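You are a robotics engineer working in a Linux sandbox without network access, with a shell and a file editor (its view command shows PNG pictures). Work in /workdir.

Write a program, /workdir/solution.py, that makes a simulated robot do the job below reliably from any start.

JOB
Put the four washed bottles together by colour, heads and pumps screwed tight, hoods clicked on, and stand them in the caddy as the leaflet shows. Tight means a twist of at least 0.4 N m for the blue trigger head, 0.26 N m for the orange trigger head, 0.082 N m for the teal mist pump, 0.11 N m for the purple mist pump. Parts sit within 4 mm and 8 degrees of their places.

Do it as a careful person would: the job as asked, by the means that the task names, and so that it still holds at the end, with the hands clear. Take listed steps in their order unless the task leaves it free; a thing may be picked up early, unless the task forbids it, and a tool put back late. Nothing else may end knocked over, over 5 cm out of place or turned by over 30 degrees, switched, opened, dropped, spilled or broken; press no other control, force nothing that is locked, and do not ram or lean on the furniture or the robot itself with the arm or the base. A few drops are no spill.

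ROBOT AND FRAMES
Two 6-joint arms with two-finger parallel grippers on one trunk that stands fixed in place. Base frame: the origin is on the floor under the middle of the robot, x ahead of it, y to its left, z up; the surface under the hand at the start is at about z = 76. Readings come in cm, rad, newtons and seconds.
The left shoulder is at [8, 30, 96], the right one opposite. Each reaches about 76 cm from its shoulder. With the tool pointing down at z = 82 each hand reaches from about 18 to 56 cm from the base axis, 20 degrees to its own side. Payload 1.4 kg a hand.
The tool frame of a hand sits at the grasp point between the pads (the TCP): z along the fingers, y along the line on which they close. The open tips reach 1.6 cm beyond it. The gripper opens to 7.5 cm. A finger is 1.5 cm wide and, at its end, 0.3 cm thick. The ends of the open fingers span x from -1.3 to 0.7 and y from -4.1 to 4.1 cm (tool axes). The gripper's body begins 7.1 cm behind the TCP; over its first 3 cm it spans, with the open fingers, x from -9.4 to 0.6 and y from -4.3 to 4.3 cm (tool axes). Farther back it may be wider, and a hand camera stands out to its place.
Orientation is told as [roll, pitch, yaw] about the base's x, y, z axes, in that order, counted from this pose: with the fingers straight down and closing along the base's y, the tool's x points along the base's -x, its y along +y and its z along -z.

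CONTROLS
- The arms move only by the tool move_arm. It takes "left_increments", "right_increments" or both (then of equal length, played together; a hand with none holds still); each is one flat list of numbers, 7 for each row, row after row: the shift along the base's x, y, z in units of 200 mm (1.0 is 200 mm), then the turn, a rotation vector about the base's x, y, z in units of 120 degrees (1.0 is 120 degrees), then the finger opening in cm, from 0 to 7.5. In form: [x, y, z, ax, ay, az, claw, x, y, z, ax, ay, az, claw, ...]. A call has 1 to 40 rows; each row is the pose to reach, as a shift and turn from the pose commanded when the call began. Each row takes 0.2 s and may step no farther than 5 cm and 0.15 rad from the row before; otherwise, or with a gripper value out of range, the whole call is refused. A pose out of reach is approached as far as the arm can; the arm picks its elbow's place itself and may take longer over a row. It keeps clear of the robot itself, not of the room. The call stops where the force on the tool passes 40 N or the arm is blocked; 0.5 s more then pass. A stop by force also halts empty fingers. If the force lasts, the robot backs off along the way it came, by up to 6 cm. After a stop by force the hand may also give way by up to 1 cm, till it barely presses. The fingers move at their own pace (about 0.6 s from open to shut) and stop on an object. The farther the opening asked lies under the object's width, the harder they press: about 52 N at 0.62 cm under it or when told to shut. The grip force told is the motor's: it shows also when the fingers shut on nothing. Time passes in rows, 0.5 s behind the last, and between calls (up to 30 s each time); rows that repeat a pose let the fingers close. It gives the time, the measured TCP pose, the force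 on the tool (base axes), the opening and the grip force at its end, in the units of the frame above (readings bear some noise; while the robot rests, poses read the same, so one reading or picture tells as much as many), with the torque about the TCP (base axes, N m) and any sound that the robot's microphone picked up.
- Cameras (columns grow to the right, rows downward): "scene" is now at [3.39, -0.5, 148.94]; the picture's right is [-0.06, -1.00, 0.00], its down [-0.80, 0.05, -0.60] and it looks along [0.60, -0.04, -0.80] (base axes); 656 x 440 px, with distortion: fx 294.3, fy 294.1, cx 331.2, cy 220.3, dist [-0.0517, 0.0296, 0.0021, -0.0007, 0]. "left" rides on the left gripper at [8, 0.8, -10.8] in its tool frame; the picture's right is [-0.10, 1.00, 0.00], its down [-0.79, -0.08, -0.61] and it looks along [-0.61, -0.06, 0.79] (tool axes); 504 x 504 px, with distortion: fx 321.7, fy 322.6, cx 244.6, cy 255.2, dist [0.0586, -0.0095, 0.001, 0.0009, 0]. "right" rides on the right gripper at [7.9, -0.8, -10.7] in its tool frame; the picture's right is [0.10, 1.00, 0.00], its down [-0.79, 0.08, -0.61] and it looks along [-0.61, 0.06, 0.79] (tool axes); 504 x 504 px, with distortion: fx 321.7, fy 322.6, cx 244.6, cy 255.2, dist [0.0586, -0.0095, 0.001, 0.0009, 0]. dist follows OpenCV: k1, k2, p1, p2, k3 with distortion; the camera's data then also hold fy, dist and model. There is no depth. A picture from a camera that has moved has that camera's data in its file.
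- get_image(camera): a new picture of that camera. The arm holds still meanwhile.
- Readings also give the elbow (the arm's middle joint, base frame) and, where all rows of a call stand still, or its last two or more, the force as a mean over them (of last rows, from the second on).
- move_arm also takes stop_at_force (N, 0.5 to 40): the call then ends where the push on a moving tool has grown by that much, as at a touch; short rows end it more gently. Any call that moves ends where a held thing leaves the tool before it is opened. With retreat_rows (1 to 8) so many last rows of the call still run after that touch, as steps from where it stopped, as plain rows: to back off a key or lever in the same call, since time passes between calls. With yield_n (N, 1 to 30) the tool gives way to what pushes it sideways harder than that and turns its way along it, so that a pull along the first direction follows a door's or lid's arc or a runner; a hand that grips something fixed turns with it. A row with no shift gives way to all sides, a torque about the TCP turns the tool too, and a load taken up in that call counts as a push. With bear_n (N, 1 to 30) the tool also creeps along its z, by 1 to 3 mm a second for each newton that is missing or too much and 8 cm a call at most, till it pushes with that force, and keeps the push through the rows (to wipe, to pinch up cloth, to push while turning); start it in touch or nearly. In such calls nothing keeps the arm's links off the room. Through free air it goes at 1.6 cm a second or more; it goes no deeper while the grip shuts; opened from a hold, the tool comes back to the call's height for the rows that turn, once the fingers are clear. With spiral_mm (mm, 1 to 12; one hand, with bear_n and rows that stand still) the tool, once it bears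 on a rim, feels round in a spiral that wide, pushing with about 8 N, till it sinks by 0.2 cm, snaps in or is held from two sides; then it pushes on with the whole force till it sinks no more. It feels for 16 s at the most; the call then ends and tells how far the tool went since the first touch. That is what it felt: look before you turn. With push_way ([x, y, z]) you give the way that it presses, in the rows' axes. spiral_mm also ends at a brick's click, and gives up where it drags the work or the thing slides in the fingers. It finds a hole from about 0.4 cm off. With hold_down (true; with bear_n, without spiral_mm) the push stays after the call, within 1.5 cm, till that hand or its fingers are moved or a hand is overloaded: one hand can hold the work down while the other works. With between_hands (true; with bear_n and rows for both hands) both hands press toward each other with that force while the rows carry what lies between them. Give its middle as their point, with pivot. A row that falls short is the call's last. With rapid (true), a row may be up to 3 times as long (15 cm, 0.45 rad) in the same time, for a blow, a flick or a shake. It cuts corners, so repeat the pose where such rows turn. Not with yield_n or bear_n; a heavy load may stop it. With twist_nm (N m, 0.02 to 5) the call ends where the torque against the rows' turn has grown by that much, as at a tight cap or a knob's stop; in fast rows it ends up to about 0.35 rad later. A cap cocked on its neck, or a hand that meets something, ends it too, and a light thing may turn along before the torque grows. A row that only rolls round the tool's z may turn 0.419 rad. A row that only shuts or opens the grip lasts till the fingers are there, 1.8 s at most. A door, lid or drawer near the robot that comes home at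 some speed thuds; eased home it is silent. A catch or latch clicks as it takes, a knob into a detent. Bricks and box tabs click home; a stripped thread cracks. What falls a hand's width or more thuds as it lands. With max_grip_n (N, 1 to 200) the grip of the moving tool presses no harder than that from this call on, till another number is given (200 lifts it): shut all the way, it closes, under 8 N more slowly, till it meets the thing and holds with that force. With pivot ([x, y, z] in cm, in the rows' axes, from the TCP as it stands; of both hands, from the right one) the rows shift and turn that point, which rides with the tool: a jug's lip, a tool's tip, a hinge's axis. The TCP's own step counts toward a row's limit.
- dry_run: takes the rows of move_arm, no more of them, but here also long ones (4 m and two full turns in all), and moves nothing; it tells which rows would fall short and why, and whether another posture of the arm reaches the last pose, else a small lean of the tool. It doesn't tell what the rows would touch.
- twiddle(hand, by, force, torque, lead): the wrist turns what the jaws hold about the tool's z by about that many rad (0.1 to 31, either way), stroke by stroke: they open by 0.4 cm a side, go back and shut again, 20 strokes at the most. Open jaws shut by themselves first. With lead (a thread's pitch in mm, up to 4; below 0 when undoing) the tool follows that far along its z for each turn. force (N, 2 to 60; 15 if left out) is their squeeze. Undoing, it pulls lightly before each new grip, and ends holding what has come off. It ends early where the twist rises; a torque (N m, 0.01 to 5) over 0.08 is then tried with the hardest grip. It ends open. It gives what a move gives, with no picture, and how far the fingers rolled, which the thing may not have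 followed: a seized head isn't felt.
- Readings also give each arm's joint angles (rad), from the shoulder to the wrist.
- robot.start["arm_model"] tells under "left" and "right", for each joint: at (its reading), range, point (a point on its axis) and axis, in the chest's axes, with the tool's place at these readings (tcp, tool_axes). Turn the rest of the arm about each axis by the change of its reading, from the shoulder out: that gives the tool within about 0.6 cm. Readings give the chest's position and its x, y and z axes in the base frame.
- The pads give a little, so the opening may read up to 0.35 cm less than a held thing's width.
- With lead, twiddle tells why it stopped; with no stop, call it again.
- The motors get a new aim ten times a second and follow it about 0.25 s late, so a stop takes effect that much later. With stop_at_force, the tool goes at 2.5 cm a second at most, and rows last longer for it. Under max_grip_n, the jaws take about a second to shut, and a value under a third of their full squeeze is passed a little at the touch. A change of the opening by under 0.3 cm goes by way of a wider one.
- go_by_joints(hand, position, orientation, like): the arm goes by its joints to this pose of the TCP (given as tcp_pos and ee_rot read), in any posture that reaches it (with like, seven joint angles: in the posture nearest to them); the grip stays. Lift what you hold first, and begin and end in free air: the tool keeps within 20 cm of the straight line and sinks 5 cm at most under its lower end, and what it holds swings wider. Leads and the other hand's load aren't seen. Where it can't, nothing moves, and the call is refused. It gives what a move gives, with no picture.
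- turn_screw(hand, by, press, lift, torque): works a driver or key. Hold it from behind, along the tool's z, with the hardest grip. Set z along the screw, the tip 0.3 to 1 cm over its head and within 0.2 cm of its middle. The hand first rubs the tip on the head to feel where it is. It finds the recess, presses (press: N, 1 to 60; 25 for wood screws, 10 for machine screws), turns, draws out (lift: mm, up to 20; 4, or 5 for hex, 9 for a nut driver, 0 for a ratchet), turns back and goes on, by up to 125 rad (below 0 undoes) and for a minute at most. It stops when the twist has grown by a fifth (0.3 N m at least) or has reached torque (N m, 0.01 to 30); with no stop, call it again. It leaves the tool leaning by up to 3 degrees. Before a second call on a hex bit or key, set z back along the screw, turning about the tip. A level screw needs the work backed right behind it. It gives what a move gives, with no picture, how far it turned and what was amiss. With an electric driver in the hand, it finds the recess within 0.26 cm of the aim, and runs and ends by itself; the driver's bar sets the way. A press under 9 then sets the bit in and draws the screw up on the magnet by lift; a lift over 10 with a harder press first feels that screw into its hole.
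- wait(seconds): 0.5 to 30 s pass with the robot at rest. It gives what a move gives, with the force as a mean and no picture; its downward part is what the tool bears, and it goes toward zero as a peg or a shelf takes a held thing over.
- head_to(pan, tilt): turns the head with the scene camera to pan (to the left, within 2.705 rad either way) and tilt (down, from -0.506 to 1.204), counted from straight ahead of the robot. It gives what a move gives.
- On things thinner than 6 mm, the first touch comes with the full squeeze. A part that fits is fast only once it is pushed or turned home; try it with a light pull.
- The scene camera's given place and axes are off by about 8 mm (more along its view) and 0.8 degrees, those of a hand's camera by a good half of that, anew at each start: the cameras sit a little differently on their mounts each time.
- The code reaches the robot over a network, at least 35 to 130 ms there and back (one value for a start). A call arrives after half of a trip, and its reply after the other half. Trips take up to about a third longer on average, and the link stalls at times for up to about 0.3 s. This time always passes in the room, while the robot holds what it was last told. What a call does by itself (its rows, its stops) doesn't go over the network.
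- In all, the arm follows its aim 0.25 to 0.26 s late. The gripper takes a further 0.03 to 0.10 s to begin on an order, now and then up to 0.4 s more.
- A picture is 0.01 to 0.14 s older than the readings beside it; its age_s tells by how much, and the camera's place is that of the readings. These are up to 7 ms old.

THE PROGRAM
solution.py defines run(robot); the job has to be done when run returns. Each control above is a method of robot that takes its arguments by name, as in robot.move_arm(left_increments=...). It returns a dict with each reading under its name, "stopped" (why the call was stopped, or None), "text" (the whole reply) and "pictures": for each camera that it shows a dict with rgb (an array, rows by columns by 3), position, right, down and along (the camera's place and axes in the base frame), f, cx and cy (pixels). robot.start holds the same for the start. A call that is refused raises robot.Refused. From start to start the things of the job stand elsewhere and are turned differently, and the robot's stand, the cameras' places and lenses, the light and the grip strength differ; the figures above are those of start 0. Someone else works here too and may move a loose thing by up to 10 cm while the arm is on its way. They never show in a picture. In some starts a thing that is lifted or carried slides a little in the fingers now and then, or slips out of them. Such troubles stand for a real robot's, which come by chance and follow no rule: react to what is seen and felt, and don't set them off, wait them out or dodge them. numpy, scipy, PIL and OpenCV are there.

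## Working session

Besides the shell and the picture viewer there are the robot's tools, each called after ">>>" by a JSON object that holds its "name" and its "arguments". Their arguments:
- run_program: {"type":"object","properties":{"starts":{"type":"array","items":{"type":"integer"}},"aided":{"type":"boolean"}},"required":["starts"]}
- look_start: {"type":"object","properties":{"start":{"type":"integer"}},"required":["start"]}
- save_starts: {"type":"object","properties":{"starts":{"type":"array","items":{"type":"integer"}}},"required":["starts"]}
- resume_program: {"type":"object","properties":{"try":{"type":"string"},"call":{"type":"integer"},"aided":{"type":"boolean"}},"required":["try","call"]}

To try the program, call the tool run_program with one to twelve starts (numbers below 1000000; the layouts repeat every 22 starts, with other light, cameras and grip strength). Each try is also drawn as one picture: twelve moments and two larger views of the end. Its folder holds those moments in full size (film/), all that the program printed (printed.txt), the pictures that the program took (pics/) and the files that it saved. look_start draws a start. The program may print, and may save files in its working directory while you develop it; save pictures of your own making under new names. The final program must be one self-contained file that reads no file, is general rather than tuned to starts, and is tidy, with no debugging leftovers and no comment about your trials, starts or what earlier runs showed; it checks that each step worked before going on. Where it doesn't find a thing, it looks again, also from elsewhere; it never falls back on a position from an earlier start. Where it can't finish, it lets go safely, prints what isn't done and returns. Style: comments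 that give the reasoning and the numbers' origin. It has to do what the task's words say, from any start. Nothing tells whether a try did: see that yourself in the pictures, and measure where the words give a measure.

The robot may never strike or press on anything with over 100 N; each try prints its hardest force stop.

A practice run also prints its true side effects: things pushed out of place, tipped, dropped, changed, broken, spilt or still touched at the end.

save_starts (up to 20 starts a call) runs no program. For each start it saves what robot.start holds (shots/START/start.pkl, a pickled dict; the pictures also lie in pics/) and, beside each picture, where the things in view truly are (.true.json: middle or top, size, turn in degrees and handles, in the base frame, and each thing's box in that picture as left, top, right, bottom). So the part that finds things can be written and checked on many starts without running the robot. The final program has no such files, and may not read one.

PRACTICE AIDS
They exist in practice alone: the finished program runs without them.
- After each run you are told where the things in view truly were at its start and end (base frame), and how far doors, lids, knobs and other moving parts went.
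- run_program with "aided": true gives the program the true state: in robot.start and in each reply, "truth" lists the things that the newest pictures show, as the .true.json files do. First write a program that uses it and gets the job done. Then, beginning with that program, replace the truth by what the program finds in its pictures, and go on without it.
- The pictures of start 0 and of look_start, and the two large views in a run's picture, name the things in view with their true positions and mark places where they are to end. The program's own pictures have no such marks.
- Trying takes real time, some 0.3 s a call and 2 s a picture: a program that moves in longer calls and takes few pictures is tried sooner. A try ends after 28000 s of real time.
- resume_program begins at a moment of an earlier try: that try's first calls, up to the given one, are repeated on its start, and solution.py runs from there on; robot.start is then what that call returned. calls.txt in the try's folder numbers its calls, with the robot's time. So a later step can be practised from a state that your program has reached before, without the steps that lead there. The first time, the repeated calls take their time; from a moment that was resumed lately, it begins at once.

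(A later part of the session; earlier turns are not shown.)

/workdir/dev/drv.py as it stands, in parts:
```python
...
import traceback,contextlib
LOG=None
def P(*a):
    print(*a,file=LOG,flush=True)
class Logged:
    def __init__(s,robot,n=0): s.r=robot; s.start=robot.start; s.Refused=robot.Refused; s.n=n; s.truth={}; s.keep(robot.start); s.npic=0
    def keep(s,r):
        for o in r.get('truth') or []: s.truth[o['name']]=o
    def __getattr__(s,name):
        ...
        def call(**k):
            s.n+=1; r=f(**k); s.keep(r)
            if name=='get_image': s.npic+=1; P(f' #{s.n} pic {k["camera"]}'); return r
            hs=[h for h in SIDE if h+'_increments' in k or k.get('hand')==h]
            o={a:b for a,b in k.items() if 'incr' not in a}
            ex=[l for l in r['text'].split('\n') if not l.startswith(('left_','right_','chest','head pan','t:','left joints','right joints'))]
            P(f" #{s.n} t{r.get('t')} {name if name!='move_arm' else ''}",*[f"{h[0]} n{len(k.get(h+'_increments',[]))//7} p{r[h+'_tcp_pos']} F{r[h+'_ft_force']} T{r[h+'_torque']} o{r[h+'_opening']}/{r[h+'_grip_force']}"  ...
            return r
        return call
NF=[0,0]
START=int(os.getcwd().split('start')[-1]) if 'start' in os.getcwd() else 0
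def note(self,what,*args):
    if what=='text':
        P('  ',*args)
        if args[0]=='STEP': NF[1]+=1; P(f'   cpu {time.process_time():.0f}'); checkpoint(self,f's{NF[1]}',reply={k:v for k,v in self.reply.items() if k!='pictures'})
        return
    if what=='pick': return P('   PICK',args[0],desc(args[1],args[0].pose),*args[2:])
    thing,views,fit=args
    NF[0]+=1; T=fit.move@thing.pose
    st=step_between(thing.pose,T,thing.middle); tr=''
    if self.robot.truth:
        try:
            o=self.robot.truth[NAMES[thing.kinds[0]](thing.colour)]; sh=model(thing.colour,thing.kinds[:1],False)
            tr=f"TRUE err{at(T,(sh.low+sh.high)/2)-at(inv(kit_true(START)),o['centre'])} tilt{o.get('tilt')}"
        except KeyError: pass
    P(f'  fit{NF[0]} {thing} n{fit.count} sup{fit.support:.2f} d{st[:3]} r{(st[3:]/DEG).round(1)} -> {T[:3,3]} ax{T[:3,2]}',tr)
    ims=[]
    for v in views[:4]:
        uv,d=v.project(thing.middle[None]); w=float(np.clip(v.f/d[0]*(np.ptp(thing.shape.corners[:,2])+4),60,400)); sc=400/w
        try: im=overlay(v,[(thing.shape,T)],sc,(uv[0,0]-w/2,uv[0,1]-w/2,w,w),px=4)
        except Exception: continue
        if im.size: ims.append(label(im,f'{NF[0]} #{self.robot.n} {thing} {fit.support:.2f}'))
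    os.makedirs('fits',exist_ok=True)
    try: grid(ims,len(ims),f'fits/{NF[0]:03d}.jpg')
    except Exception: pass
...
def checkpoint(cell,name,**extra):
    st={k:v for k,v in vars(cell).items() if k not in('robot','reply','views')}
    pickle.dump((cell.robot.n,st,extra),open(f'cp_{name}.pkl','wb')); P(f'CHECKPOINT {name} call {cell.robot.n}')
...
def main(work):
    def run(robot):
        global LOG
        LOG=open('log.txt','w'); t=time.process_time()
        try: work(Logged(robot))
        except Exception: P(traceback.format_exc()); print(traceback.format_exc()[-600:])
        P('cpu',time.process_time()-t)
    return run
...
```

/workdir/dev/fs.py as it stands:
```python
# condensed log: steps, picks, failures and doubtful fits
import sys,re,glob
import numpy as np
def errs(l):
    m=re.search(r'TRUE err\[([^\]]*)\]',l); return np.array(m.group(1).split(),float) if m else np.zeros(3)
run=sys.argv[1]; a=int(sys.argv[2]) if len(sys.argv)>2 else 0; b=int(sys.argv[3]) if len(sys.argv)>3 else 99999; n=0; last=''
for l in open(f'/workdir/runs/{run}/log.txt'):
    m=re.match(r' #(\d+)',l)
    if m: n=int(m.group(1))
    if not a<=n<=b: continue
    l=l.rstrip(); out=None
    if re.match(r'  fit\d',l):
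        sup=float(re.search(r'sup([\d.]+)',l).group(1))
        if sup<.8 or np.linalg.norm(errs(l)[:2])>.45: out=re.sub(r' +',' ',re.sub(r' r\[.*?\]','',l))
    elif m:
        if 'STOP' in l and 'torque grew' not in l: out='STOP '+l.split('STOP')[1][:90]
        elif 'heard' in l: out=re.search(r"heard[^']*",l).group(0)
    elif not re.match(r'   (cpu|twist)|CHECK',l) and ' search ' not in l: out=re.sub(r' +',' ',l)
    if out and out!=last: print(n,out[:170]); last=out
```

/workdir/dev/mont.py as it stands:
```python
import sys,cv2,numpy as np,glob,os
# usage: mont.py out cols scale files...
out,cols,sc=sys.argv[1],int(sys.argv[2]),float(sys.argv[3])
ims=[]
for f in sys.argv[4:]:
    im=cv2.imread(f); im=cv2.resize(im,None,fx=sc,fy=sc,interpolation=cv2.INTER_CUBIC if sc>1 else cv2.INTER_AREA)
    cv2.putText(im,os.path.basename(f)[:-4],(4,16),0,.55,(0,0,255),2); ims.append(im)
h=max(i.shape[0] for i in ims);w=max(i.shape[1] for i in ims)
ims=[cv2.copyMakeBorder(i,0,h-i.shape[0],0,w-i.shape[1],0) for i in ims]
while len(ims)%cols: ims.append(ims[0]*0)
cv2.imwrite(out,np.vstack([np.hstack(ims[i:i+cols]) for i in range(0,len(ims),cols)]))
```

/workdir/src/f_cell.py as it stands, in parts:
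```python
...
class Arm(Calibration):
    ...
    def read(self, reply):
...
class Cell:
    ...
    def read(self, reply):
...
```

```bash
cd /workdir; python dev/fs.py 023_start13 | head -150
```

```text
18  STEP screw the teal pump on
18  PICK teal pump right collar m12.3 op+2.2 z1.9 | tilt0 az0 p[ -4. -20. 86.3] lw0.50 -> tilt1 az-79 p[-16.2 -5.5 86.6] lw0.37
47  STEP screw the teal pump on
53  hanging, standing [np.float64(1.0), np.float64(0.7428571428571429)]
53  STEP tighten the teal pump
58  fit12 teal bottle n141 sup0.97 d[-0.09 -0.47 0.1 ] -> [-22.11 -19.84 85.7 ] ax[ 0.02 -0.21 0.98] TRUE err[-0.02 -0.55 0.13] tilt12
73  STEP click the teal hood on
82  PICK teal hood right hood m10.9 op+2.2 z2.3 | tilt0 az143 p[-19.1 -14.8 78.4] lw0.95 -> tilt0 az152 p[-13.6 -5.1 88.2] lw0.54
103 heard: snap
106  STEP stand the teal bottle in the caddy
106  PICK teal bottle left body m11.4 op+2.2 z5.0 | tilt51 az-70 p[-13.9 -4.5 81.6] lw0.83 -> tilt51 az-87 p[-0. 3.4 82.4] lw0.60
120  fit24 teal bottle n163 sup0.88 d[ 0. 0.08 -0.01] -> [-0.06 2.77 81.76] ax[-0. 0.02 1. ] TRUE err[13.73 7.85 2.39] tilt0
131  fit25 teal bottle n136 sup0.99 d[-0.06 -0.08 0.05] -> [-0.08 2.76 77.45] ax[-0. -0.01 1. ] TRUE err[13.71 7.7 -1.92] tilt0
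131  STEP screw the purple pump on
131  PICK purple body left body m17.5 op+2.2 z4.8 | tilt55 az-81 p[11.2 13.7 81.5] lw0.35 -> tilt55 az-35 p[-13. -5.1 81.4] lw0.81
153  PICK purple pump right collar m12.3 op+2.2 z1.8 | tilt0 az10 p[ -4. -27. 86.2] lw0.58 -> tilt0 az-29 p[-12.2 -5.9 86.5] lw0.37
177  STEP screw the purple pump on
184  hanging, standing [np.float64(1.0), np.float64(0.6615384615384615)]
184  STEP tighten the purple pump
184  FAILED no room for both hands at the bottle
184  STEP tighten the purple pump
184  FAILED no room for both hands at the bottle
195  STEP tighten the purple pump
195  PICK purple bottle right collar m6.4 op+2.2 z9.0 | tilt0 az-25 p[-13.4 -7.2 85.7] lw0.62
206  FAILED no room for both hands at the bottle
216  STEP screw the blue head on
216  FAILED the blue head cannot be taken
217  STEP screw the blue head on
217  FAILED the blue head cannot be taken
217  STEP screw the blue head on
217  FAILED the blue head cannot be taken
217  STEP screw the orange head on
221  PICK orange head right collar m9.1 op+1.4 z0.5 | tilt44 az-42 p[ 5.3 -51.8 78.8] lw0.87 -> tilt69 az-11 p[-10.4 16.9 88.1] lw0.22
248  STEP screw the orange head on
251  PICK orange head left shroud m6.3 op+2.2 z4.1 | tilt1 az14 p[-9.9 16.8 91.8] lw0.43
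272  hanging, standing [np.float64(1.0), np.float64(0.5869565217391305)]
272  STEP tighten the orange head
311  STEP stand the orange bottle in the caddy
321  PICK orange bottle right shroud m11.2 op+2.2 z14.9 | tilt46 az30 p[-12.6 19.5 91.6] lw0.46 -> tilt46 az90 p[ -0. -10.5 92.3] lw0.60
344 STOP  stopped in row 4 (right hand): the force on the tool changed by as much as was asked; the
344  FAILED the right hand met something: stopped in row 4 (right hand): the force on the tool changed by as much as was asked; the commanded pose now lies on the row's line,
345  STEP stand the orange bottle in the caddy
352 STOP  stopped in row 4 (right hand): the force on the tool changed by as much as was asked; the
352  FAILED the right hand met something: stopped in row 4 (right hand): the force on the tool changed by as much as was asked; the commanded pose now lies on the row's line,
365  STEP stand the orange bottle in the caddy
365  PICK orange bottle right shroud m11.2 op+2.2 z14.8 | tilt52 az25 p[-13.3 -0.3 91.5] lw0.86 -> tilt50 az90 p[ -0. -10.4 92.2] lw0.56
393  STEP tighten the purple pump
393  PICK purple bottle right collar m6.4 op+2.2 z9.1 | tilt0 az-14 p[-12.8 -10.5 85.8] lw0.64
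439  STEP click the purple hood on
450  PICK purple hood right hood m10.7 op+1.4 z2.1 | tilt1 az-10 p[-11.2 -29.5 78.8] lw0.64 -> tilt0 az-166 p[-14.5 -8.7 88. ] lw0.57
473 heard: snap
476  STEP stand the purple bottle in the caddy
476  PICK purple bottle left collar m10.7 op+1.4 z8.8 | tilt34 az-116 p[-14.4 -8.4 85.4] lw0.61 -> tilt34 az-78 p[-0.1 -2.5 86.2] lw0.48
492  fit99 purple bottle n119 sup0.93 d[-0.01 0.05 0.01] -> [-0.19 -2.6 81.72] ax[ 0. -0.01 1. ] TRUE err[14.43 6.16 2.44] tilt0
502  fit100 purple bottle n94 sup0.98 d[ 0.03 -0.02 0.12] -> [-0.08 -2.91 77.52] ax[-0. -0.01 1. ] TRUE err[14.52 5.86 -1.76] tilt0
502  STEP screw the blue head on
502  FAILED the blue head cannot be taken
503  STEP screw the blue head on
503  FAILED the blue head cannot be taken
503  STEP screw the blue head on
503  FAILED the blue head cannot be taken
503  STEP screw the blue head on
503  FAILED the blue head cannot be taken
503  STEP screw the blue head on
503  FAILED the blue head cannot be taken
503  STEP screw the blue head on
503  FAILED the blue head cannot be taken
503  STEP screw the blue head on
503  FAILED the blue head cannot be taken
503  STEP screw the blue head on
503  FAILED the blue head cannot be taken
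503  STEP screw the blue head on
503  FAILED the blue head cannot be taken
506 cpu 125.318963368
```

```bash
cd /workdir; python dev/fs.py 023_start15 | head -170
```

```text
18  STEP screw the teal pump on
18  PICK teal pump right collar m12.3 op+2.2 z1.9 | tilt1 az43 p[ -4. -20.2 86.3] lw0.59 -> tilt0 az-112 p[-15.8 -10.6 86.7] lw0.64
46  STEP screw the teal pump on
52  hanging, standing [np.float64(0.9846153846153847), np.float64(0.5604395604395604)]
52  STEP tighten the teal pump
52  FAILED no room for both hands at the bottle
52  STEP tighten the teal pump
52  FAILED no room for both hands at the bottle
62  STEP tighten the teal pump
62  PICK teal bottle right collar m6.4 op+2.2 z9.0 | tilt0 az-131 p[-13.4 -13.2 85.7] lw0.61
73  FAILED no room for both hands at the bottle
86  STEP screw the purple pump on
86  PICK purple pump right collar m10.3 op+2.2 z1.9 | tilt21 az-41 p[ -4.3 -26.8 86.4] lw0.94 -> tilt22 az84 p[-7.7 21.9 86.9] lw0.54
115  STEP screw the purple pump on
118  PICK purple pump left collar m6.0 op+1.4 z1.2 | tilt0 az135 p[-7.8 22.7 86. ] lw0.48
140  hanging, standing [np.float64(1.0), np.float64(0.4520547945205479)]
140  STEP tighten the purple pump
140  FAILED no room for both hands at the bottle
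140  STEP tighten the purple pump
140  FAILED no room for both hands at the bottle
150  STEP tighten the purple pump
150  PICK purple bottle right body m17.2 op+2.2 z2.9 | tilt47 az-9 p[-6.2 22.8 79.7] lw0.66 -> tilt48 az53 p[-12.5 5.3 79.5] lw0.38
173  PICK purple bottle right collar m6.4 op+2.2 z8.8 | tilt1 az-156 p[-12.4 5.4 85.5] lw0.60
184  FAILED no room for both hands at the bottle
197  STEP screw the blue head on
197  PICK blue body right body m15.8 op+1.4 z5.5 | tilt35 az-18 p[ 9.1 13.5 82.1] lw0.34 -> tilt36 az99 p[-13.5 -3.6 82.1] lw0.54
224  PICK blue head right shroud m11.2 op+2.2 z4.7 | tilt46 az1 p[ 6.2 -20. 91.3] lw0.97 -> tilt46 az26 p[-13.8 -3.6 92.2] lw0.47
240  fit53 blue body n0 sup0.00 d[ 0. -0. 0.] -> [-13.45 -3.49 76.6 ] ax[-0. -0. 1.] TRUE err[0.05 0.01 0.07] tilt0
240  fit54 blue body n0 sup0.00 d[ 0. -0. 0.] -> [-13.45 -3.49 76.6 ] ax[-0. -0. 1.] TRUE err[0.05 0.01 0.07] tilt0
240  FAILED the blue body is not where it was
243  fit55 blue head n395 sup0.91 d[-0.06 -0.05 0.09] -> [ 6.73 -7.38 85.52] ax[-0.35 0.73 0.59] TRUE err[ 20.84 -5.64 -12.07] tilt2
252  fit56 blue head n262 sup0.35 d[ 0.32 0.18 -0. ] -> [ 7.54 -7.07 82.38] ax[-0.43 0.72 0.54] TRUE err[ 21.85 -5.32 -15.11] tilt2
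252  fit57 blue head n308 sup0.51 d[0.77 0.72 0.02] -> [ 8.41 -6.27 82.47] ax[-0.59 0.62 0.52] TRUE err[ 23.13 -4.36 -14.96] tilt2
252  FAILED the blue head is not where it was
260  STEP screw the blue head on
264  PICK blue head right collar m8.8 op+0.9 z0.6 | tilt40 az-70 p[10.7 -4.6 78.8] lw0.29 -> tilt64 az-48 p[-13.6 -3.2 88.2] lw0.37
276  fit61 blue head n475 sup0.74 d[ 0.07 -0.16 0.06] -> [10.88 -5.43 81.47] ax[-0.14 0.97 -0.2 ] TRUE err[ 0.07 -0.26 2.87] tilt102
276  fit62 blue head n472 sup0.74 d[ 0.08 -0.16 0.06] -> [10.88 -5.44 81.47] ax[-0.14 0.97 -0.21] TRUE err[ 0.07 -0.26 2.87] tilt102
278  fit63 blue head n474 sup0.83 d[-0.03 -0.02 0.02] -> [ 0.15 22.4 82.31] ax[-0.84 0.5 -0.2 ] TRUE err[-9.57 28.96 3.7 ] tilt102
290  fit64 blue head n408 sup0.90 d[-0.18 0.15 0.09] -> [-0.11 22.78 78.71] ax[-0.85 0.48 -0.22] TRUE err[-9.83 29.38 0.15] tilt102
290  PICK blue head right collar m10.1 op+0.6 z1.3 | tilt51 az-18 p[-1.4 23.4 78.7] lw0.56 -> tilt53 az-38 p[-13.7 -3.2 89. ] lw0.48
307  fit69 blue body n104 sup0.76 d[-0.05 0.02 0.01] -> [-13.56 -3.44 76.61] ax[ 0.01 -0. 1. ] TRUE err[0.02 0.04 0.09] tilt0
311  fit71 blue body n103 sup0.73 d[ 0.04 -0.05 0. ] -> [-13.5 -3.48 76.6 ] ax[ 0.01 -0.01 1. ] TRUE err[ 0.06 -0.01 0.08] tilt0
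311  fit72 blue body n103 sup0.74 d[ 0.04 -0.05 0. ] -> [-13.5 -3.48 76.6 ] ax[ 0.01 -0.01 1. ] TRUE err[ 0.06 -0.01 0.08] tilt0
319  STEP screw the blue head on
322  PICK blue head right shroud m6.2 op+2.2 z4.0 | tilt1 az-38 p[-13.4 -3.5 91.6] lw0.42
338  hanging, standing [np.float64(1.0), np.float64(0.2818181818181818)]
338  STEP tighten the blue head
338  FAILED no room for both hands at the bottle
348  STEP screw the orange head on
348  PICK orange body left body m15.8 op+2.2 z4.7 | tilt56 az-67 p[-14.7 15. 81.4] lw0.46 -> tilt56 az-78 p[-13.5 31.5 81.3] lw0.41
384  PICK orange head right collar m9.6 op+0.6 z0.6 | tilt45 az-8 p[ 0. -35.9 79. ] lw0.95 -> tilt62 az129 p[-13.3 30.7 88.2] lw0.33
397  FAILED no clear way for the right arm
400  fit91 orange head n471 sup0.76 d[-0.08 -0.08 0.03] -> [-1.06 29.33 82.21] ax[-0.95 -0.21 -0.25] TRUE err[-2.14 66.84 1.04] tilt102
400  fit92 orange head n471 sup0.76 d[-0.08 -0.08 0.03] -> [-1.07 29.33 82.22] ax[-0.95 -0.21 -0.25] TRUE err[-2.15 66.84 1.04] tilt102
411  fit93 orange head n413 sup0.86 d[-0.23 -0.17 0.05] -> [-1.18 29.18 78.65] ax[-0.96 -0.18 -0.22] TRUE err[-2.2 66.63 -2.61] tilt102
411  STEP tighten the blue head
411  PICK blue bottle right shroud m6.1 op+2.2 z14.6 | tilt0 az-123 p[-12. -3.3 91.4] lw0.40
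466  STEP stand the blue bottle in the caddy
480  PICK blue bottle left shroud m11.2 op+2.2 z14.2 | tilt53 az-63 p[-11.3 12.8 91. ] lw0.80 -> tilt53 az-90 p[-0. 9.9 91.6] lw0.61
495  fit105 blue bottle n499 sup0.84 d[ 0.02 0.01 -0.02] -> [ 0.16 10.14 81.67] ax[-0. -0. 1.] TRUE err[11.83 -3.16 2.14] tilt1
506  fit106 blue bottle n411 sup0.88 d[-0.03 0.21 0.19] -> [ 0.01 10.51 77.59] ax[-0. -0.03 1. ] TRUE err[11.68 -2.97 -1.94] tilt1
506  STEP screw the orange head on
506  PICK orange head left collar m9.7 op+0.9 z1.2 | tilt42 az33 p[-2.4 28.7 79.1] lw0.78 -> tilt65 az-94 p[-13.5 31.8 88.7] lw0.28
537  STEP screw the orange head on
540  PICK orange head left shroud m6.3 op+2.2 z4.0 | tilt1 az-104 p[-13.7 31. 91.7] lw0.43
556  hanging, standing [np.float64(1.0), np.float64(0.5454545454545454)]
556  STEP tighten the orange head
591  STEP stand the orange bottle in the caddy
603  PICK orange bottle right collar m11.2 op+2.2 z11.0 | tilt55 az96 p[-8.5 24.3 87.7] lw0.68 -> tilt54 az74 p[ -0. -10.3 88.4] lw0.48
633  STEP tighten the teal pump
633  PICK teal bottle right collar m6.4 op+2.2 z8.9 | tilt0 az-86 p[-14.2 -11.5 85.5] lw0.69
647  FAILED no room for both hands at the bottle
647  STEP tighten the teal pump
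647  FAILED no room for both hands at the bottle
658  STEP tighten the teal pump
658  PICK teal bottle right collar m6.4 op+2.2 z9.0 | tilt0 az99 p[-13.2 -10.6 85.7] lw0.68
672  FAILED no room for both hands at the bottle
684  STEP tighten the purple pump
684  PICK purple bottle right collar m6.4 op+2.2 z9.1 | tilt0 az-112 p[-13.2 4.7 85.9] lw0.62
699  FAILED no room for both hands at the bottle
709  STEP tighten the purple pump
709  PICK purple bottle right collar m6.4 op+2.2 z9.2 | tilt0 az-38 p[-13. 6.3 85.9] lw0.60
725  FAILED no room for both hands at the bottle
737  STEP tighten the purple pump
737  PICK purple bottle left body m17.5 op+2.2 z4.5 | tilt52 az-58 p[-10.9 7.4 81.2] lw0.86 -> tilt52 az-88 p[-14.2 -1.4 81.1] lw0.89
761  PICK purple bottle right collar m6.4 op+2.2 z9.0 | tilt0 az-87 p[-14.1 -0.9 85.7] lw0.39
779  FAILED no room for both hands at the bottle
793 cpu 135.350875251
```

```bash
cd /workdir
python - <<'EOF'
import re
s=open('/workdir/dev/drv.py').read()
s=s.replace("""            s.n+=1; r=f(**k); s.keep(r)
""","""            s.n+=1; r=f(**k); s.keep(r)
            if r.get('t') is not None:
                if s.t0 is None: s.t0=r['t']
                if r['t']-s.t0>CAP['t']: raise Stop('time cap')
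""")
s=s.replace("s.npic=0\n","s.npic=0; s.t0=None\n",1)
s=s.replace("LOG=None\n","LOG=None\nCAP=dict(t=1100,fails=7,steps=999,until=None)\nclass Stop(BaseException): pass\n",1)
s=s.replace("NF=[0,0]","NF=[0,0,0]")
s=s.replace("""        if args[0]=='STEP': NF[1]+=1; P(f'   cpu {time.process_time():.0f}'); checkpoint(self,f's{NF[1]}',reply={k:v for k,v in self.reply.items() if k!='pictures'})
""","""        if args[0]=='STEP':
            NF[1]+=1; P(f'   cpu {time.process_time():.0f}'); checkpoint(self,f's{NF[1]}',reply={k:v for k,v in self.reply.items() if k!='pictures'})
            if NF[1]>CAP['steps'] or CAP['until'] and CAP['until'](self,args[1]): raise Stop('step cap')
        if args[0]=='FAILED':
            NF[2]+=1; checkpoint(self,f'f{NF[2]}',reply={k:v for k,v in self.reply.items() if k!='pictures'})
            if NF[2]>=CAP['fails']: raise Stop('failure cap')
""")
s=s.replace("""        except Exception: P(traceback""","""        except Stop as e: P('STOPPED',e); print('dev stop:',e)
        except Exception: P(traceback""")
s=s.replace("P('cpu',time.process_time()-t)","import resource; P('cpu',time.process_time()-t,'MB',resource.getrusage(resource.RUSAGE_SELF).ru_maxrss//1024)")
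open('/workdir/dev/drv.py','w').write(s)
EOF
cat dev/ed.py; cat dev/w2.py; cat dev/top.py; ls runs/023_start13; grep -n "CHECKPOINT" runs/023_start13/log.txt | tr '\n' ' '
```

```text
def sub(path, old, new, count=1):
    path='/workdir/src/'+path if '/' not in path else path
    s=open(path).read()
    assert s.count(old)>=1, (path, old[:80])
    assert count==0 or s.count(old)==1, ('ambiguous',path, old[:80])
    open(path,'w').write(s.replace(old,new))
def between(path,a,b,new):
    path='/workdir/src/'+path if '/' not in path else path
    s=open(path).read(); i=s.index(a); j=s.index(b,i) if b else len(s)
    open(path,'w').write(s[:i]+new+s[j:])
from w1 import *
def sim_move(cell,th,goal):
    for k in range(4):
        t=time.time(); p,direct=find_route(cell,th,goal)
        if p is None: print('   FAIL',th,th.pose[:3,3],f'{time.time()-t:.1f}s'); return False
        if VERB or not direct or p.merit<8: print('  ',th,'' if direct else 'STOP',desc(p,th.pose),f'{time.time()-t:.1f}s')
        th.pose=p.goal
        if direct: return True
    print('   LOOP',th)
VERB='-v' in sys.argv
def job(s):
    cell,run=cp(s); print('start',s)
    for c,k in CLOSURE.items():
        b,cl=cell.part(c,'body'),cell.part(c,k)
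        stays,T,m=stations(cell,b)
        if not len(T): print('   no station',c); continue
        if VERB: print('  st',stays,len(T),m.max().round(1),T[:,:2,3].min(0),T[:,:2,3].max(0))
        if not stays and not sim_move(cell,b,Goal(turned(T,8),3,np.repeat(m,8))): b.pose=T[0]
        if not sim_move(cell,cl,Goal(turned(b.pose@pose([0,0,LOOSE[k]]),48),TUBE[k]+1.75,twisting=2)): cl.pose=b.pose@pose([0,0,LOOSE[k]])
        b.pose=cl.pose@pose([0,0,-LOOSE[k]]); b.kinds+=(k,); b.tight=True; cell.things.remove(cl)
        if k=='pump':
            h=cell.part(c,'hood')
            sim_move(cell,h,Goal(turned(b.pose@pose([0,0,HOOD_SEAT])),2.8,from_above=True))
            b.kinds+=('hood',); cell.things.remove(h)
        G=pose([0,HOLES[c][0],CADDY_FLOOR])@spin(2,np.pi/2)
        sim_move(cell,b,Goal(turned(G) if b.round else G,4.1))
if __name__=='__main__':
    for s in sys.argv[1:]:
        if s[0]!='-': job(int(s))
from w1 import *
COL={'blue':(220,120,40),'orange':(30,130,240),'teal':(150,170,20),'purple':(200,60,150),'white':(245,245,245),'tube':(200,200,200),'leg':(40,40,40),'dark':(60,60,60),'':(90,90,90)}
def topview(shapes,xs=(-21,24),ys=(-50,-6),sc=8,outline=()):
    W,H=int((ys[1]-ys[0])*sc),int((xs[1]-xs[0])*sc); im=np.full((H,W,3),(110,130,150),np.uint8)
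    px=lambda p:np.c_[(ys[1]-p[:,1])*sc,(xs[1]-p[:,0])*sc].round().astype(np.int32)
    cv2.fillConvexPoly(im,cv2.convexHull(px(MAT.corners)),(70,90,120))
    sol=[(carry(T,s.corners),s.paint) for sh,T in shapes for s in sh.solids]
    for c,p in sorted(sol,key=lambda a:a[0][:,2].mean()):
        h=cv2.convexHull(px(c))
        if p=='grey' or c[:,2].max()>100: cv2.polylines(im,[h],True,(255,255,0),1)
        else: cv2.fillConvexPoly(im,h,COL.get(p,(150,150,150))); cv2.polylines(im,[h],True,(0,0,0),1)
    for sh,T in outline:
        for s in sh.solids: cv2.polylines(im,[cv2.convexHull(px(carry(T,s.corners)))],True,(0,255,0),1)
    return im
if __name__=='__main__':
    ims=[]
    for s in map(int,sys.argv[1:]):
        cell,run=cp(s); ims.append(label(topview(FURNITURE+[(TRAY,TRAY_POSE)]+cell.loose(),(-9,19),(-48,-8),8),f'{s} cx{-cell.base[0,3]:.0f} cy{-cell.base[1,3]:.0f}'))
    grid(ims,4,'/workdir/v/a.png')
calls.txt
cp_s1.pkl
cp_s10.pkl
cp_s11.pkl
cp_s12.pkl
cp_s13.pkl
cp_s14.pkl
cp_s15.pkl
cp_s16.pkl
cp_s17.pkl
cp_s18.pkl
cp_s19.pkl
cp_s2.pkl
cp_s20.pkl
cp_s21.pkl
cp_s22.pkl
cp_s23.pkl
cp_s24.pkl
cp_s25.pkl
cp_s26.pkl
cp_s27.pkl
cp_s28.pkl
cp_s29.pkl
cp_s3.pkl
cp_s30.pkl
cp_s31.pkl
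cp_s32.pkl
cp_s4.pkl
cp_s5.pkl
cp_s6.pkl
cp_s7.pkl
cp_s8.pkl
cp_s9.pkl
film
film.png
fits
log.txt
pics
printed.txt
solution.py
31:CHECKPOINT s1 call 18 73:CHECKPOINT s2 call 47 84:CHECKPOINT s3 call 53 114:CHECKPOINT s4 call 73 159:CHECKPOINT s5 call 106 193:CHECKPOINT s6 call 131 260:CHECKPOINT s7 call 177 272:CHECKPOINT s8 call 184 276:CHECKPOINT s9 call 184 293:CHECKPOINT s10 call 195 324:CHECKPOINT s11 call 216 329:CHECKPOINT s12 call 217 333:CHECKPOINT s13 call 217 337:CHECKPOINT s14 call 217 383:CHECKPOINT s15 call 248 390:CHECKPOINT s16 call 251 421:CHECKPOINT s17 call 272 482:CHECKPOINT s18 call 311 527:CHECKPOINT s19 call 345 554:CHECKPOINT s20 call 365 591:CHECKPOINT s21 call 393 656:CHECKPOINT s22 call 439 705:CHECKPOINT s23 call 476 740:CHECKPOINT s24 call 502 745:CHECKPOINT s25 call 503 749:CHECKPOINT s26 call 503 753:CHECKPOINT s27 call 503 757:CHECKPOINT s28 call 503 761:CHECKPOINT s29 call 503 765:CHECKPOINT s30 call 503 769:CHECKPOINT s31 call 503 773:CHECKPOINT s32 call 503 
```

```bash
cd /workdir; grep -n -A22 "^ #340 " runs/023_start13/log.txt | cut -c1-260 | head -60
```

```text
518: #340 t600.8  r n2 p[49.47, -10.2, 96.39] F[3.6, 0.7, 0.3] T[-0.03, 0.03, 0.02] o1.73/50.0   
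519- #341 t601.8  r n2 p[49.4, -10.12, 96.32] F[2.8, 0.1, 0.3] T[-0.04, 0.01, -0.04] o1.73/50.2   
520- #342 t602.8  r n2 p[49.38, -10.07, 96.49] F[-2.2, -0.1, -1.1] T[0.01, 0.02, 0.0] o1.73/49.9   
521- #343 t603.8  r n2 p[49.44, -10.12, 96.28] F[-5.6, -0.5, -2.3] T[0.05, -0.07, 0.08] o1.73/50.1   
522- #344 t605.8  r n4 p[49.34, -10.32, 94.98] F[0.9, -0.8, 2.9] T[-0.1, 0.03, 0.02] o1.73/50.4 {'stop_at_force': 20} ["stopped in row 4 (right hand): the force on the tool changed by as much as was asked; the commanded pose now lies on the row's line, as far 
523-   FAILED the right hand met something: stopped in row 4 (right hand): the force on the tool changed by as much as was asked; the commanded pose now lies on the row's line, as far along as the tool got
524- #345 t607.2  r n4 p[49.55, -10.18, 96.63] F[-5.8, -0.5, -2.1] T[-0.01, -0.02, -0.01] o1.73/49.6 {'stop_at_force': 25}  
525-   STEP stand the orange bottle in the caddy
526-   cpu 61
527-CHECKPOINT s19 call 345
528- #346 t608.2  r n2 p[49.45, -10.18, 96.74] F[3.4, 0.1, -0.5] T[-0.02, 0.03, 0.0] o1.73/49.7   
529- #347 pic right
530-  fit75 orange bottle n256 sup0.88 d[ 0.01 -0.05  0.01] r[-0.3 -0.  -0.2] -> [ -0.15 -10.39  81.52] ax[0.01 0.02 1.  ] TRUE err[ 0.   -0.29  0.2 ] tilt1
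531- #348 t609.4  r n2 p[49.37, -10.22, 96.35] F[5.6, 0.3, 0.0] T[-0.01, 0.08, 0.04] o1.73/50.1   
532- #349 t610.4  r n2 p[49.48, -10.17, 96.45] F[3.1, 0.8, 0.1] T[-0.04, -0.02, 0.01] o1.73/50.0   
533- #350 t611.4  r n2 p[49.39, -10.1, 96.33] F[5.8, 1.0, 0.8] T[-0.02, 0.02, 0.02] o1.73/49.9   
534- #351 t612.4  r n2 p[49.48, -10.18, 96.38] F[-0.7, -0.3, 0.1] T[-0.02, 0.01, 0.0] o1.73/50.1   
535- #352 t614.4  r n4 p[49.29, -10.49, 94.93] F[-3.5, -1.4, 1.5] T[-0.01, 0.08, -0.01] o1.73/50.4 {'stop_at_force': 20} ["stopped in row 4 (right hand): the force on the tool changed by as much as was asked; the commanded pose now lies on the row's line, as f
536-   FAILED the right hand met something: stopped in row 4 (right hand): the force on the tool changed by as much as was asked; the commanded pose now lies on the row's line, as far along as the tool got
537- #353 t615.8  r n4 p[49.45, -10.09, 96.51] F[-2.2, 0.8, -1.9] T[0.01, -0.06, -0.01] o1.73/50.1 {'stop_at_force': 25}  
538- #354 t620.4  r n19 p[36.15, 0.36, 95.69] F[-0.2, -0.4, 1.4] T[-0.01, 0.06, 0.07] o1.73/50.4   
539- #355 pic right
540-  fit76 orange bottle n257 sup0.95 d[ 0.36  0.18 -0.08] r[ 1.1 -2.3 -0.4] -> [-12.33   0.05  79.93] ax[-0.03 -0.02  1.  ] TRUE err[0.21 0.15 0.1 ] tilt1
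```

```bash
cd /workdir; python dev/fs.py 023_start20 0 760 | cut -c1-175
```

```text
18  STEP screw the teal pump on
18  PICK teal pump right collar m9.8 op+2.2 z1.3 | tilt78 az27 p[ -4.5 -20.3 85.7] lw0.28 -> tilt78 az10 p[-14.8 22.1 86.2] lw0.40
34  fit5 teal body n0 sup0.00 d[0. 0. 0.] -> [-14.2 22.16 76.6 ] ax[-0. 0. 1.] TRUE err[-0. -0.04 0.02] tilt0
34  fit6 teal body n0 sup0.00 d[0. 0. 0.] -> [-14.2 22.16 76.6 ] ax[-0. 0. 1.] TRUE err[-0. -0.04 0.02] tilt0
34  FAILED the teal body is not where it was
40  STEP screw the teal pump on
44  fit7 teal pump n225 sup0.91 d[0.02 0.02 0. ] -> [-13.96 22.11 93.64] ax[ 0.01 -0.01 1. ] TRUE err[0.22 0.42 0.44] tilt3
44  fit8 teal body n0 sup0.00 d[-0. -0. 0.] -> [-14.2 22.15 76.6 ] ax[-0. -0. 1.] TRUE err[ 0. -0.05 0.02] tilt0
44  fit9 teal body n0 sup0.00 d[-0. -0. 0.] -> [-14.2 22.15 76.6 ] ax[-0. -0. 1.] TRUE err[ 0. -0.05 0.02] tilt0
44  FAILED the teal body is not where it was
58  fit11 teal pump n185 sup0.73 d[-0.49 0.55 -0.35] -> [-10.78 -7.99 78.9 ] ax[ 0.39 -0.83 0.4 ] TRUE err[-0.48 0.81 0.39] tilt90
58  fit12 teal pump n186 sup0.73 d[-0.54 0.61 -0.27] -> [-10.82 -7.93 78.98] ax[ 0.39 -0.83 0.4 ] TRUE err[-0.52 0.87 0.46] tilt90
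62  STEP screw the teal pump on
62  PICK teal pump right collar m10.8 op+2.2 z0.7 | tilt9 az-36 p[-10.6 -8.4 79.7] lw0.51 -> tilt74 az48 p[-14.5 21.9 85.6] lw0.82
66  fit13 teal pump n124 sup0.81 d[ 0.29 -0.37 0.04] -> [-10.56 -8.31 79.01] ax[ 0.4 -0.82 0.41] TRUE err[-0.28 0.46 0.47] tilt90
68  fit14 teal pump n188 sup0.76 d[-0.1 0.12 -0.33] -> [-10.67 -8.16 78.73] ax[ 0.41 -0.83 0.37] TRUE err[-0.4 0.63 0.26] tilt90
74  fit15 teal pump n209 sup0.76 d[-0.06 0. -0.23] -> [-10.74 -8.22 81.22] ax[ 0.41 -0.85 0.33] TRUE err[-0.38 0.61 0.12] tilt90
85  PICK teal pump right collar m10.2 op+2.2 z0.9 | tilt9 az-89 p[-10.2 -12.6 78.7] lw0.51 -> tilt81 az26 p[-14.9 21.8 85.7] lw0.71
103  fit23 teal body n0 sup0.00 d[ 0. -0. 0.] -> [-14.2 22.2 76.6] ax[-0. 0. 1.] TRUE err[-0. -0. 0.02] tilt0
103  fit24 teal body n0 sup0.00 d[ 0. -0. 0.] -> [-14.2 22.2 76.6] ax[-0. 0. 1.] TRUE err[-0. -0. 0.02] tilt0
103  FAILED the teal body is not where it was
115  teal pump MISSING
115  fit26 teal pump n190 sup0.34 d[-0.02 -0.25 -0.09] -> [-10.03 -6.58 80.5 ] ax[ 0.45 -0.65 0.61] TRUE err[-1.54 -0.92 1.6 ] tilt90
115  fit27 teal pump n206 sup0.36 d[-1.3 -0.82 -0.02] -> [-11.1 -6.96 80.67] ax[ 0.32 -0.77 0.55] TRUE err[-2.38 -1.08 1.87] tilt90
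115  FAILED the teal pump is not where it was
116  FAILED no clear way for the right arm
120  STEP screw the orange head on
120  PICK orange body left body m15.5 op+2.2 z5.0 | tilt58 az-71 p[ 4.9 23.4 81.7] lw0.43 -> tilt58 az-37 p[-14.1 32.3 81.6] lw0.45
152  FAILED the orange head cannot be taken
152  STEP screw the orange head on
152  FAILED the orange head cannot be taken
152  STEP screw the orange head on
152  FAILED the orange head cannot be taken
152  STEP screw the teal pump on
156  PICK teal pump right collar m18.1 op+0.9 z0.0 | tilt8 az-45 p[-8.1 -5.8 78.5] lw0.52 -> tilt0 az-112 p[-11.2 -9.8 78.6] lw0.64
183  PICK teal pump right collar m10.5 op+2.2 z0.9 | tilt9 az-88 p[-11.3 -9.2 78.6] lw0.52 -> tilt80 az19 p[-14.6 21.9 85.7] lw0.56
201  fit44 teal body n0 sup0.00 d[-0. 0. 0.] -> [-14.08 22.19 76.6 ] ax[-0. 0. 1.] TRUE err[ 0.12 -0.01 0.02] tilt0
201  fit45 teal body n0 sup0.00 d[-0. 0. 0.] -> [-14.08 22.19 76.6 ] ax[-0. 0. 1.] TRUE err[ 0.12 -0.01 0.02] tilt0
201  FAILED the teal body is not where it was
213  teal pump MISSING
213  fit47 teal pump n184 sup0.41 d[ 0.15 0.64 -0.19] -> [-7.39 -9.68 80.47] ax[0.67 0.42 0.61] TRUE err[0.3 0.78 1.57] tilt90
213  fit48 teal pump n208 sup0.45 d[-1.61 1.23 -0.13] -> [-8.84 -9.35 80.44] ax[0.48 0.58 0.66] TRUE err[-0.8 0.8 1.45] tilt90
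213  FAILED the teal pump is not where it was
220  STEP screw the teal pump on
224  PICK teal pump left collar m6.8 op+0.6 z0.9 | tilt25 az-112 p[-6.8 -9.6 78.8] lw0.12 -> tilt72 az51 p[-14.8 21.5 85.7] lw0.16
250  STEP screw the teal pump on
253  PICK teal pump left collar m6.0 op+1.4 z1.1 | tilt2 az66 p[-14.1 22.3 85.9] lw0.62
270  hanging, standing [np.float64(0.9850746268656716), np.float64(0.6268656716417911)]
270  STEP tighten the teal pump
270  FAILED no room for both hands at the bottle
282  STEP screw the purple pump on
282  PICK purple pump right collar m9.9 op+0.9 z1.3 | tilt78 az-17 p[ -4.4 -26.9 85.7] lw0.29 -> tilt78 az22 p[-13.2 15.5 86.2] lw0.73
297  fit70 purple body n0 sup0.00 d[-0. 0. 0.] -> [-12.71 15.67 76.6 ] ax[-0. 0. 1.] TRUE err[-0.01 -0.03 0.02] tilt0
297  fit71 purple body n0 sup0.00 d[-0. 0. 0.] -> [-12.71 15.67 76.6 ] ax[-0. 0. 1.] TRUE err[-0.01 -0.03 0.02] tilt0
297  FAILED the purple body is not where it was
309  fit73 purple pump n191 sup0.36 d[-0.24 -0.8 -0.11] -> [ -9.66 -19.45 79.42] ax[0.18 0.89 0.41] TRUE err[-2.09 -0.56 0.89] tilt90
309  fit74 purple pump n184 sup0.58 d[-0.01 1.14 -0.15] -> [ -8.93 -17.59 79.55] ax[-0.13 0.94 0.31] TRUE err[-0.8 1.22 1.2 ] tilt90
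309  FAILED the purple pump is not where it was
317  STEP screw the purple pump on
321  fit75 purple pump n340 sup0.24 d[ 0.2 0.15 -0.38] -> [ -7.29 -18.61 77.3 ] ax[0.1 0.98 0.18] TRUE err[ 7.24 4.23 -0.83] tilt90
321  FAILED the purple pump is not where it was
325  STEP screw the blue head on
325  PICK blue body left body m14.5 op+1.9 z5.0 | tilt42 az12 p[-12.3 5.5 81.7] lw0.81 -> tilt43 az63 p[-13.1 24.2 81.6] lw0.64
352  PICK blue head right shroud m11.2 op+2.2 z4.2 | tilt55 az0 p[ 6.2 -20. 90.8] lw0.81 -> tilt56 az55 p[-13.6 21.8 91.7] lw0.55
367  fit85 blue body n0 sup0.00 d[-0. 0. 0.] -> [-13.3 22.14 76.6 ] ax[ 0. -0. 1.] TRUE err[ 0. -0.06 0.07] tilt0
367  fit86 blue body n0 sup0.00 d[-0. 0. 0.] -> [-13.3 22.14 76.6 ] ax[ 0. -0. 1.] TRUE err[ 0. -0.06 0.07] tilt0
367  FAILED the blue body is not where it was
382  STEP screw the blue head on
382  FAILED the blue body cannot be taken
382  STEP screw the blue head on
382  PICK blue body left body m14.7 op+1.9 z4.3 | tilt46 az-10 p[-13.9 22.3 81. ] lw0.45 -> tilt47 az1 p[-14.3 22.9 80.9] lw0.43
405  PICK blue head right shroud m11.2 op+2.2 z4.3 | tilt4 az86 p[-12.2 -19.3 80.8] lw0.30 -> tilt73 az38 p[-14.2 22.5 91.8] lw0.73
419  fit98 blue body n0 sup0.00 d[-0. 0. 0.] -> [-13.57 22.96 76.6 ] ax[0. 0. 1.] TRUE err[ 0.13 -0.04 0.07] tilt0
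419  fit99 blue body n0 sup0.00 d[-0. 0. 0.] -> [-13.57 22.96 76.6 ] ax[0. 0. 1.] TRUE err[ 0.13 -0.04 0.07] tilt0
419  FAILED the blue body is not where it was
433  fit101 blue head n340 sup0.42 d[-0.23 -0.15 -0.18] -> [-8.61 -9.78 81.6 ] ax[ 0.42 -0.63 0.65] TRUE err[-0.8 -0.93 1.7 ] tilt76
433  fit102 blue head n343 sup0.45 d[-0.22 -0.2 -0.15] -> [-8.57 -9.84 81.59] ax[ 0.4 -0.63 0.67] TRUE err[-0.74 -0.99 1.67] tilt76
433  FAILED the blue head is not where it was
441  STEP screw the orange head on
441  PICK orange head right collar m16.1 op+0.9 z0.1 | tilt44 az-78 p[-15.9 -40.2 81.3] lw0.42 -> tilt35 az79 p[-10.4 7.5 79.2] lw0.68
462  PICK orange head left collar m7.1 op+1.4 z0.4 | tilt23 az-98 p[-10.1 7.9 79.3] lw0.70 -> tilt80 az-64 p[-14.1 33. 87.8] lw0.06
486  fit116 orange body n47 sup0.77 d[0.15 0.09 0.02] -> [-13.26 32. 76.62] ax[-0. -0. 1.] TRUE err[ 0.33 -0.11 0.09] tilt0
489  STEP screw the orange head on
492  PICK orange head left shroud m6.0 op+2.2 z4.1 | tilt1 az-88 p[-13.2 32.2 91.8] lw0.37
509  hanging, standing [np.float64(1.0), np.float64(0.5686274509803921)]
509  STEP tighten the orange head
544  STEP stand the orange bottle in the caddy
556  PICK orange bottle left shroud m11.2 op+2.2 z13.7 | tilt68 az23 p[-10. 33.5 90.5] lw0.40 -> tilt68 az-90 p[ -0. -10.6 91.1] lw0.37
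584  fit130 orange bottle n415 sup0.85 d[-0.27 0.65 0.08] -> [-0.11 -9.1 77.48] ax[0. 0. 1.] TRUE err[-0.19 1.43 -2.25] tilt1
584  FAILED the orange bottle does not stand right in the caddy
585  STEP stand the orange bottle in the caddy
585  PICK orange bottle left shroud m11.2 op+2.2 z14.3 | tilt72 az-87 p[-0.1 -8.7 91.8] lw0.44 -> tilt72 az-90 p[ 0. -9.8 91.7] lw0.41
588  fit131 orange bottle n232 sup0.89 d[-0.03 0.01 0.07] -> [-0.05 -9.1 77.47] ax[-0.01 0.01 1. ] TRUE err[-0.19 1.44 -2.25] tilt1
590  fit132 orange bottle n364 sup0.87 d[-0.05 0.05 0.09] -> [-0.14 -8.93 77.49] ax[-0. -0.01 1. ] TRUE err[-0.26 1.51 -2.24] tilt1
598  fit134 orange bottle n410 sup0.79 d[-0. -0.11 0.04] -> [ 0.6 -10.99 82.82] ax[-0.03 0.05 1. ] TRUE err[-0.05 -0.12 0.09] tilt4
615  fit137 orange bottle n329 sup0.41 d[ 0.37 -0.33 -0.06] -> [ 0.83 -11.05 79.51] ax[-0. 0.01 1. ] TRUE err[ 0.31 0.11 -0.71] tilt3
615  fit138 orange bottle n332 sup0.41 d[ 0.22 -0.54 -0.02] -> [ 0.8 -11.25 79.55] ax[-0.02 0.01 1. ] TRUE err[ 0.19 -0.1 -0.68] tilt3
615  FAILED the orange bottle is not where it was
621  STEP tighten the teal pump
621  PICK teal bottle left body m16.5 op+2.2 z3.5 | tilt36 az-95 p[-5.7 23.6 80.2] lw0.59 -> tilt37 az-77 p[-8.5 32.7 80.1] lw0.77
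644  PICK teal bottle left collar m6.4 op+2.2 z9.2 | tilt1 az-178 p[-10.2 32.2 85.9] lw0.53
655  FAILED no room for both hands at the bottle
668  STEP tighten the teal pump
668  PICK teal bottle left collar m6.4 op+2.2 z8.9 | tilt0 az-159 p[-11.5 32.8 85.6] lw0.45
701  STEP click the teal hood on
714  PICK teal hood left hood m9.6 op+1.4 z1.9 | tilt0 az68 p[-15.6 -13.4 78.6] lw0.06 -> tilt0 az142 p[-11.7 32.6 87.8] lw0.53
739  FAILED the teal hood does not click on
740  STEP click the teal hood on
740  FAILED the teal bottle cannot be taken
742  fit161 teal hood n49 sup0.96 d[-0.03 -0.05 0.06] -> [-4.41 28.58 80.33] ax[-0.02 -0.01 1. ] TRUE err[ 7.17 -4.13 -7.5 ] tilt4
749  STEP screw the purple pump on
749  PICK purple body left body m17.0 op+2.2 z5.1 | tilt38 az45 p[-12.8 15.6 81.7] lw0.75 -> tilt38 az-20 p[-14.5 -13.2 81.7] lw0.60
```

```bash
cd /workdir; sed -n '/^ #568 /,/^ #585 /p' runs/023_start20/log.txt | cut -c1-220; python dev/mont.py v/a.png 3 1 runs/023_start20/fits/12[89].jpg runs/023_start20/fits/13[0127].jpg; ls runs/023_start20/pics | sed -n 1,6p
```

```text
 #568 pic left
  fit128 orange bottle n455 sup0.82 d[-0.19 -0.09 -0.08] r[-0.2  0.5  0.3] -> [-10.76  33.35  79.48] ax[0.03 0.01 1.  ] TRUE err[ 0.02 -0.    0.15] tilt0
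 #569 t990.5  l n32 p[54.67, -11.09, 95.9] F[1.3, -1.1, -0.2] T[0.02, 0.03, -0.01] o1.73/54.5   
 #570 pic left
  fit129 orange bottle n453 sup0.83 d[ 0.03  0.07 -0.03] r[ 0.7 -0.3 -0.1] -> [ 0.01 -9.76 81.18] ax[ 0.01 -0.02  1.  ] TRUE err[-0.03  0.13  0.05] tilt1
 #571 t991.8  l n2 p[54.68, -11.33, 95.89] F[4.8, -2.3, 0.7] T[0.05, 0.04, 0.05] o1.73/54.0   
 #572 t992.7  l n2 p[54.61, -11.3, 96.09] F[-3.4, 2.7, -1.7] T[-0.01, -0.03, 0.02] o1.73/53.6   
 #573 t993.7  l n2 p[54.48, -11.35, 95.83] F[8.4, -4.0, 0.3] T[0.07, 0.0, 0.05] o1.73/53.8   
 #574 t994.6  l n2 p[54.47, -11.33, 95.78] F[4.0, -0.9, -0.5] T[0.01, -0.02, 0.01] o1.73/54.6   
 #575 t996.5  l n4 p[54.51, -11.22, 94.13] F[-4.0, 8.2, 8.3] T[0.73, 0.18, -0.01] o1.73/54.1 {'stop_at_force': 20}  
 #576 t997.6  l n3 p[54.44, -11.62, 93.92] F[-0.6, 7.8, 15.3] T[0.87, 0.41, 0.09] o1.73/53.4   
 #577 t998.7  l n2 p[54.39, -11.79, 93.85] F[0.7, 6.4, 18.3] T[0.92, 0.45, 0.04] o1.73/54.4   
 #578 t999.7  l n2 p[54.31, -11.83, 93.72] F[-2.2, 8.4, 21.0] T[0.86, 0.51, -0.01] o1.73/54.4   
 #579 t1000.6  l n2 p[54.42, -11.87, 93.62] F[-5.5, 8.1, 22.5] T[0.71, 0.53, 0.06] o1.73/53.8   
 #580 t1001.9  l n3 p[54.31, -11.87, 92.85] F[-4.0, 8.0, 26.3] T[0.77, 0.66, 0.03] o1.73/53.8 {'stop_at_force': 20}  
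 #581 t1003.4  l n4 p[54.74, -11.24, 91.82] F[-8.1, 1.3, 2.0] T[-0.4, -0.03, 0.02] o1.73/53.9 {'bear_n': 3, 'push_way': [0, 0, -1]}  
 #582 t1004.4  l n1 p[54.94, -10.32, 90.52] F[2.2, -0.4, 0.0] T[-0.03, 0.01, -0.02] o3.92/0.0 {'max_grip_n': 200}  
 #583 t1005.9  l n5 p[54.68, -6.3, 92.28] F[5.0, -1.8, -0.2] T[-0.01, 0.0, 0.04] o3.92/0.0   
 #584 pic left
  fit130 orange bottle n415 sup0.85 d[-0.27  0.65  0.08] r[-0.3  0.2  0.8] -> [-0.11 -9.1  77.48] ax[0. 0. 1.] TRUE err[-0.19  1.43 -2.25] tilt1
   FAILED the orange bottle does not stand right in the caddy
 #585 t1007.6  l n3 p[54.59, -7.02, 93.66] F[-2.4, 1.1, -1.0] T[-0.02, 0.0, 0.04] o3.92/0.2 {'stop_at_force': 25}  
000_left.json
000_left.png
000_right.json
000_right.png
000_scene.json
000_scene.png
```

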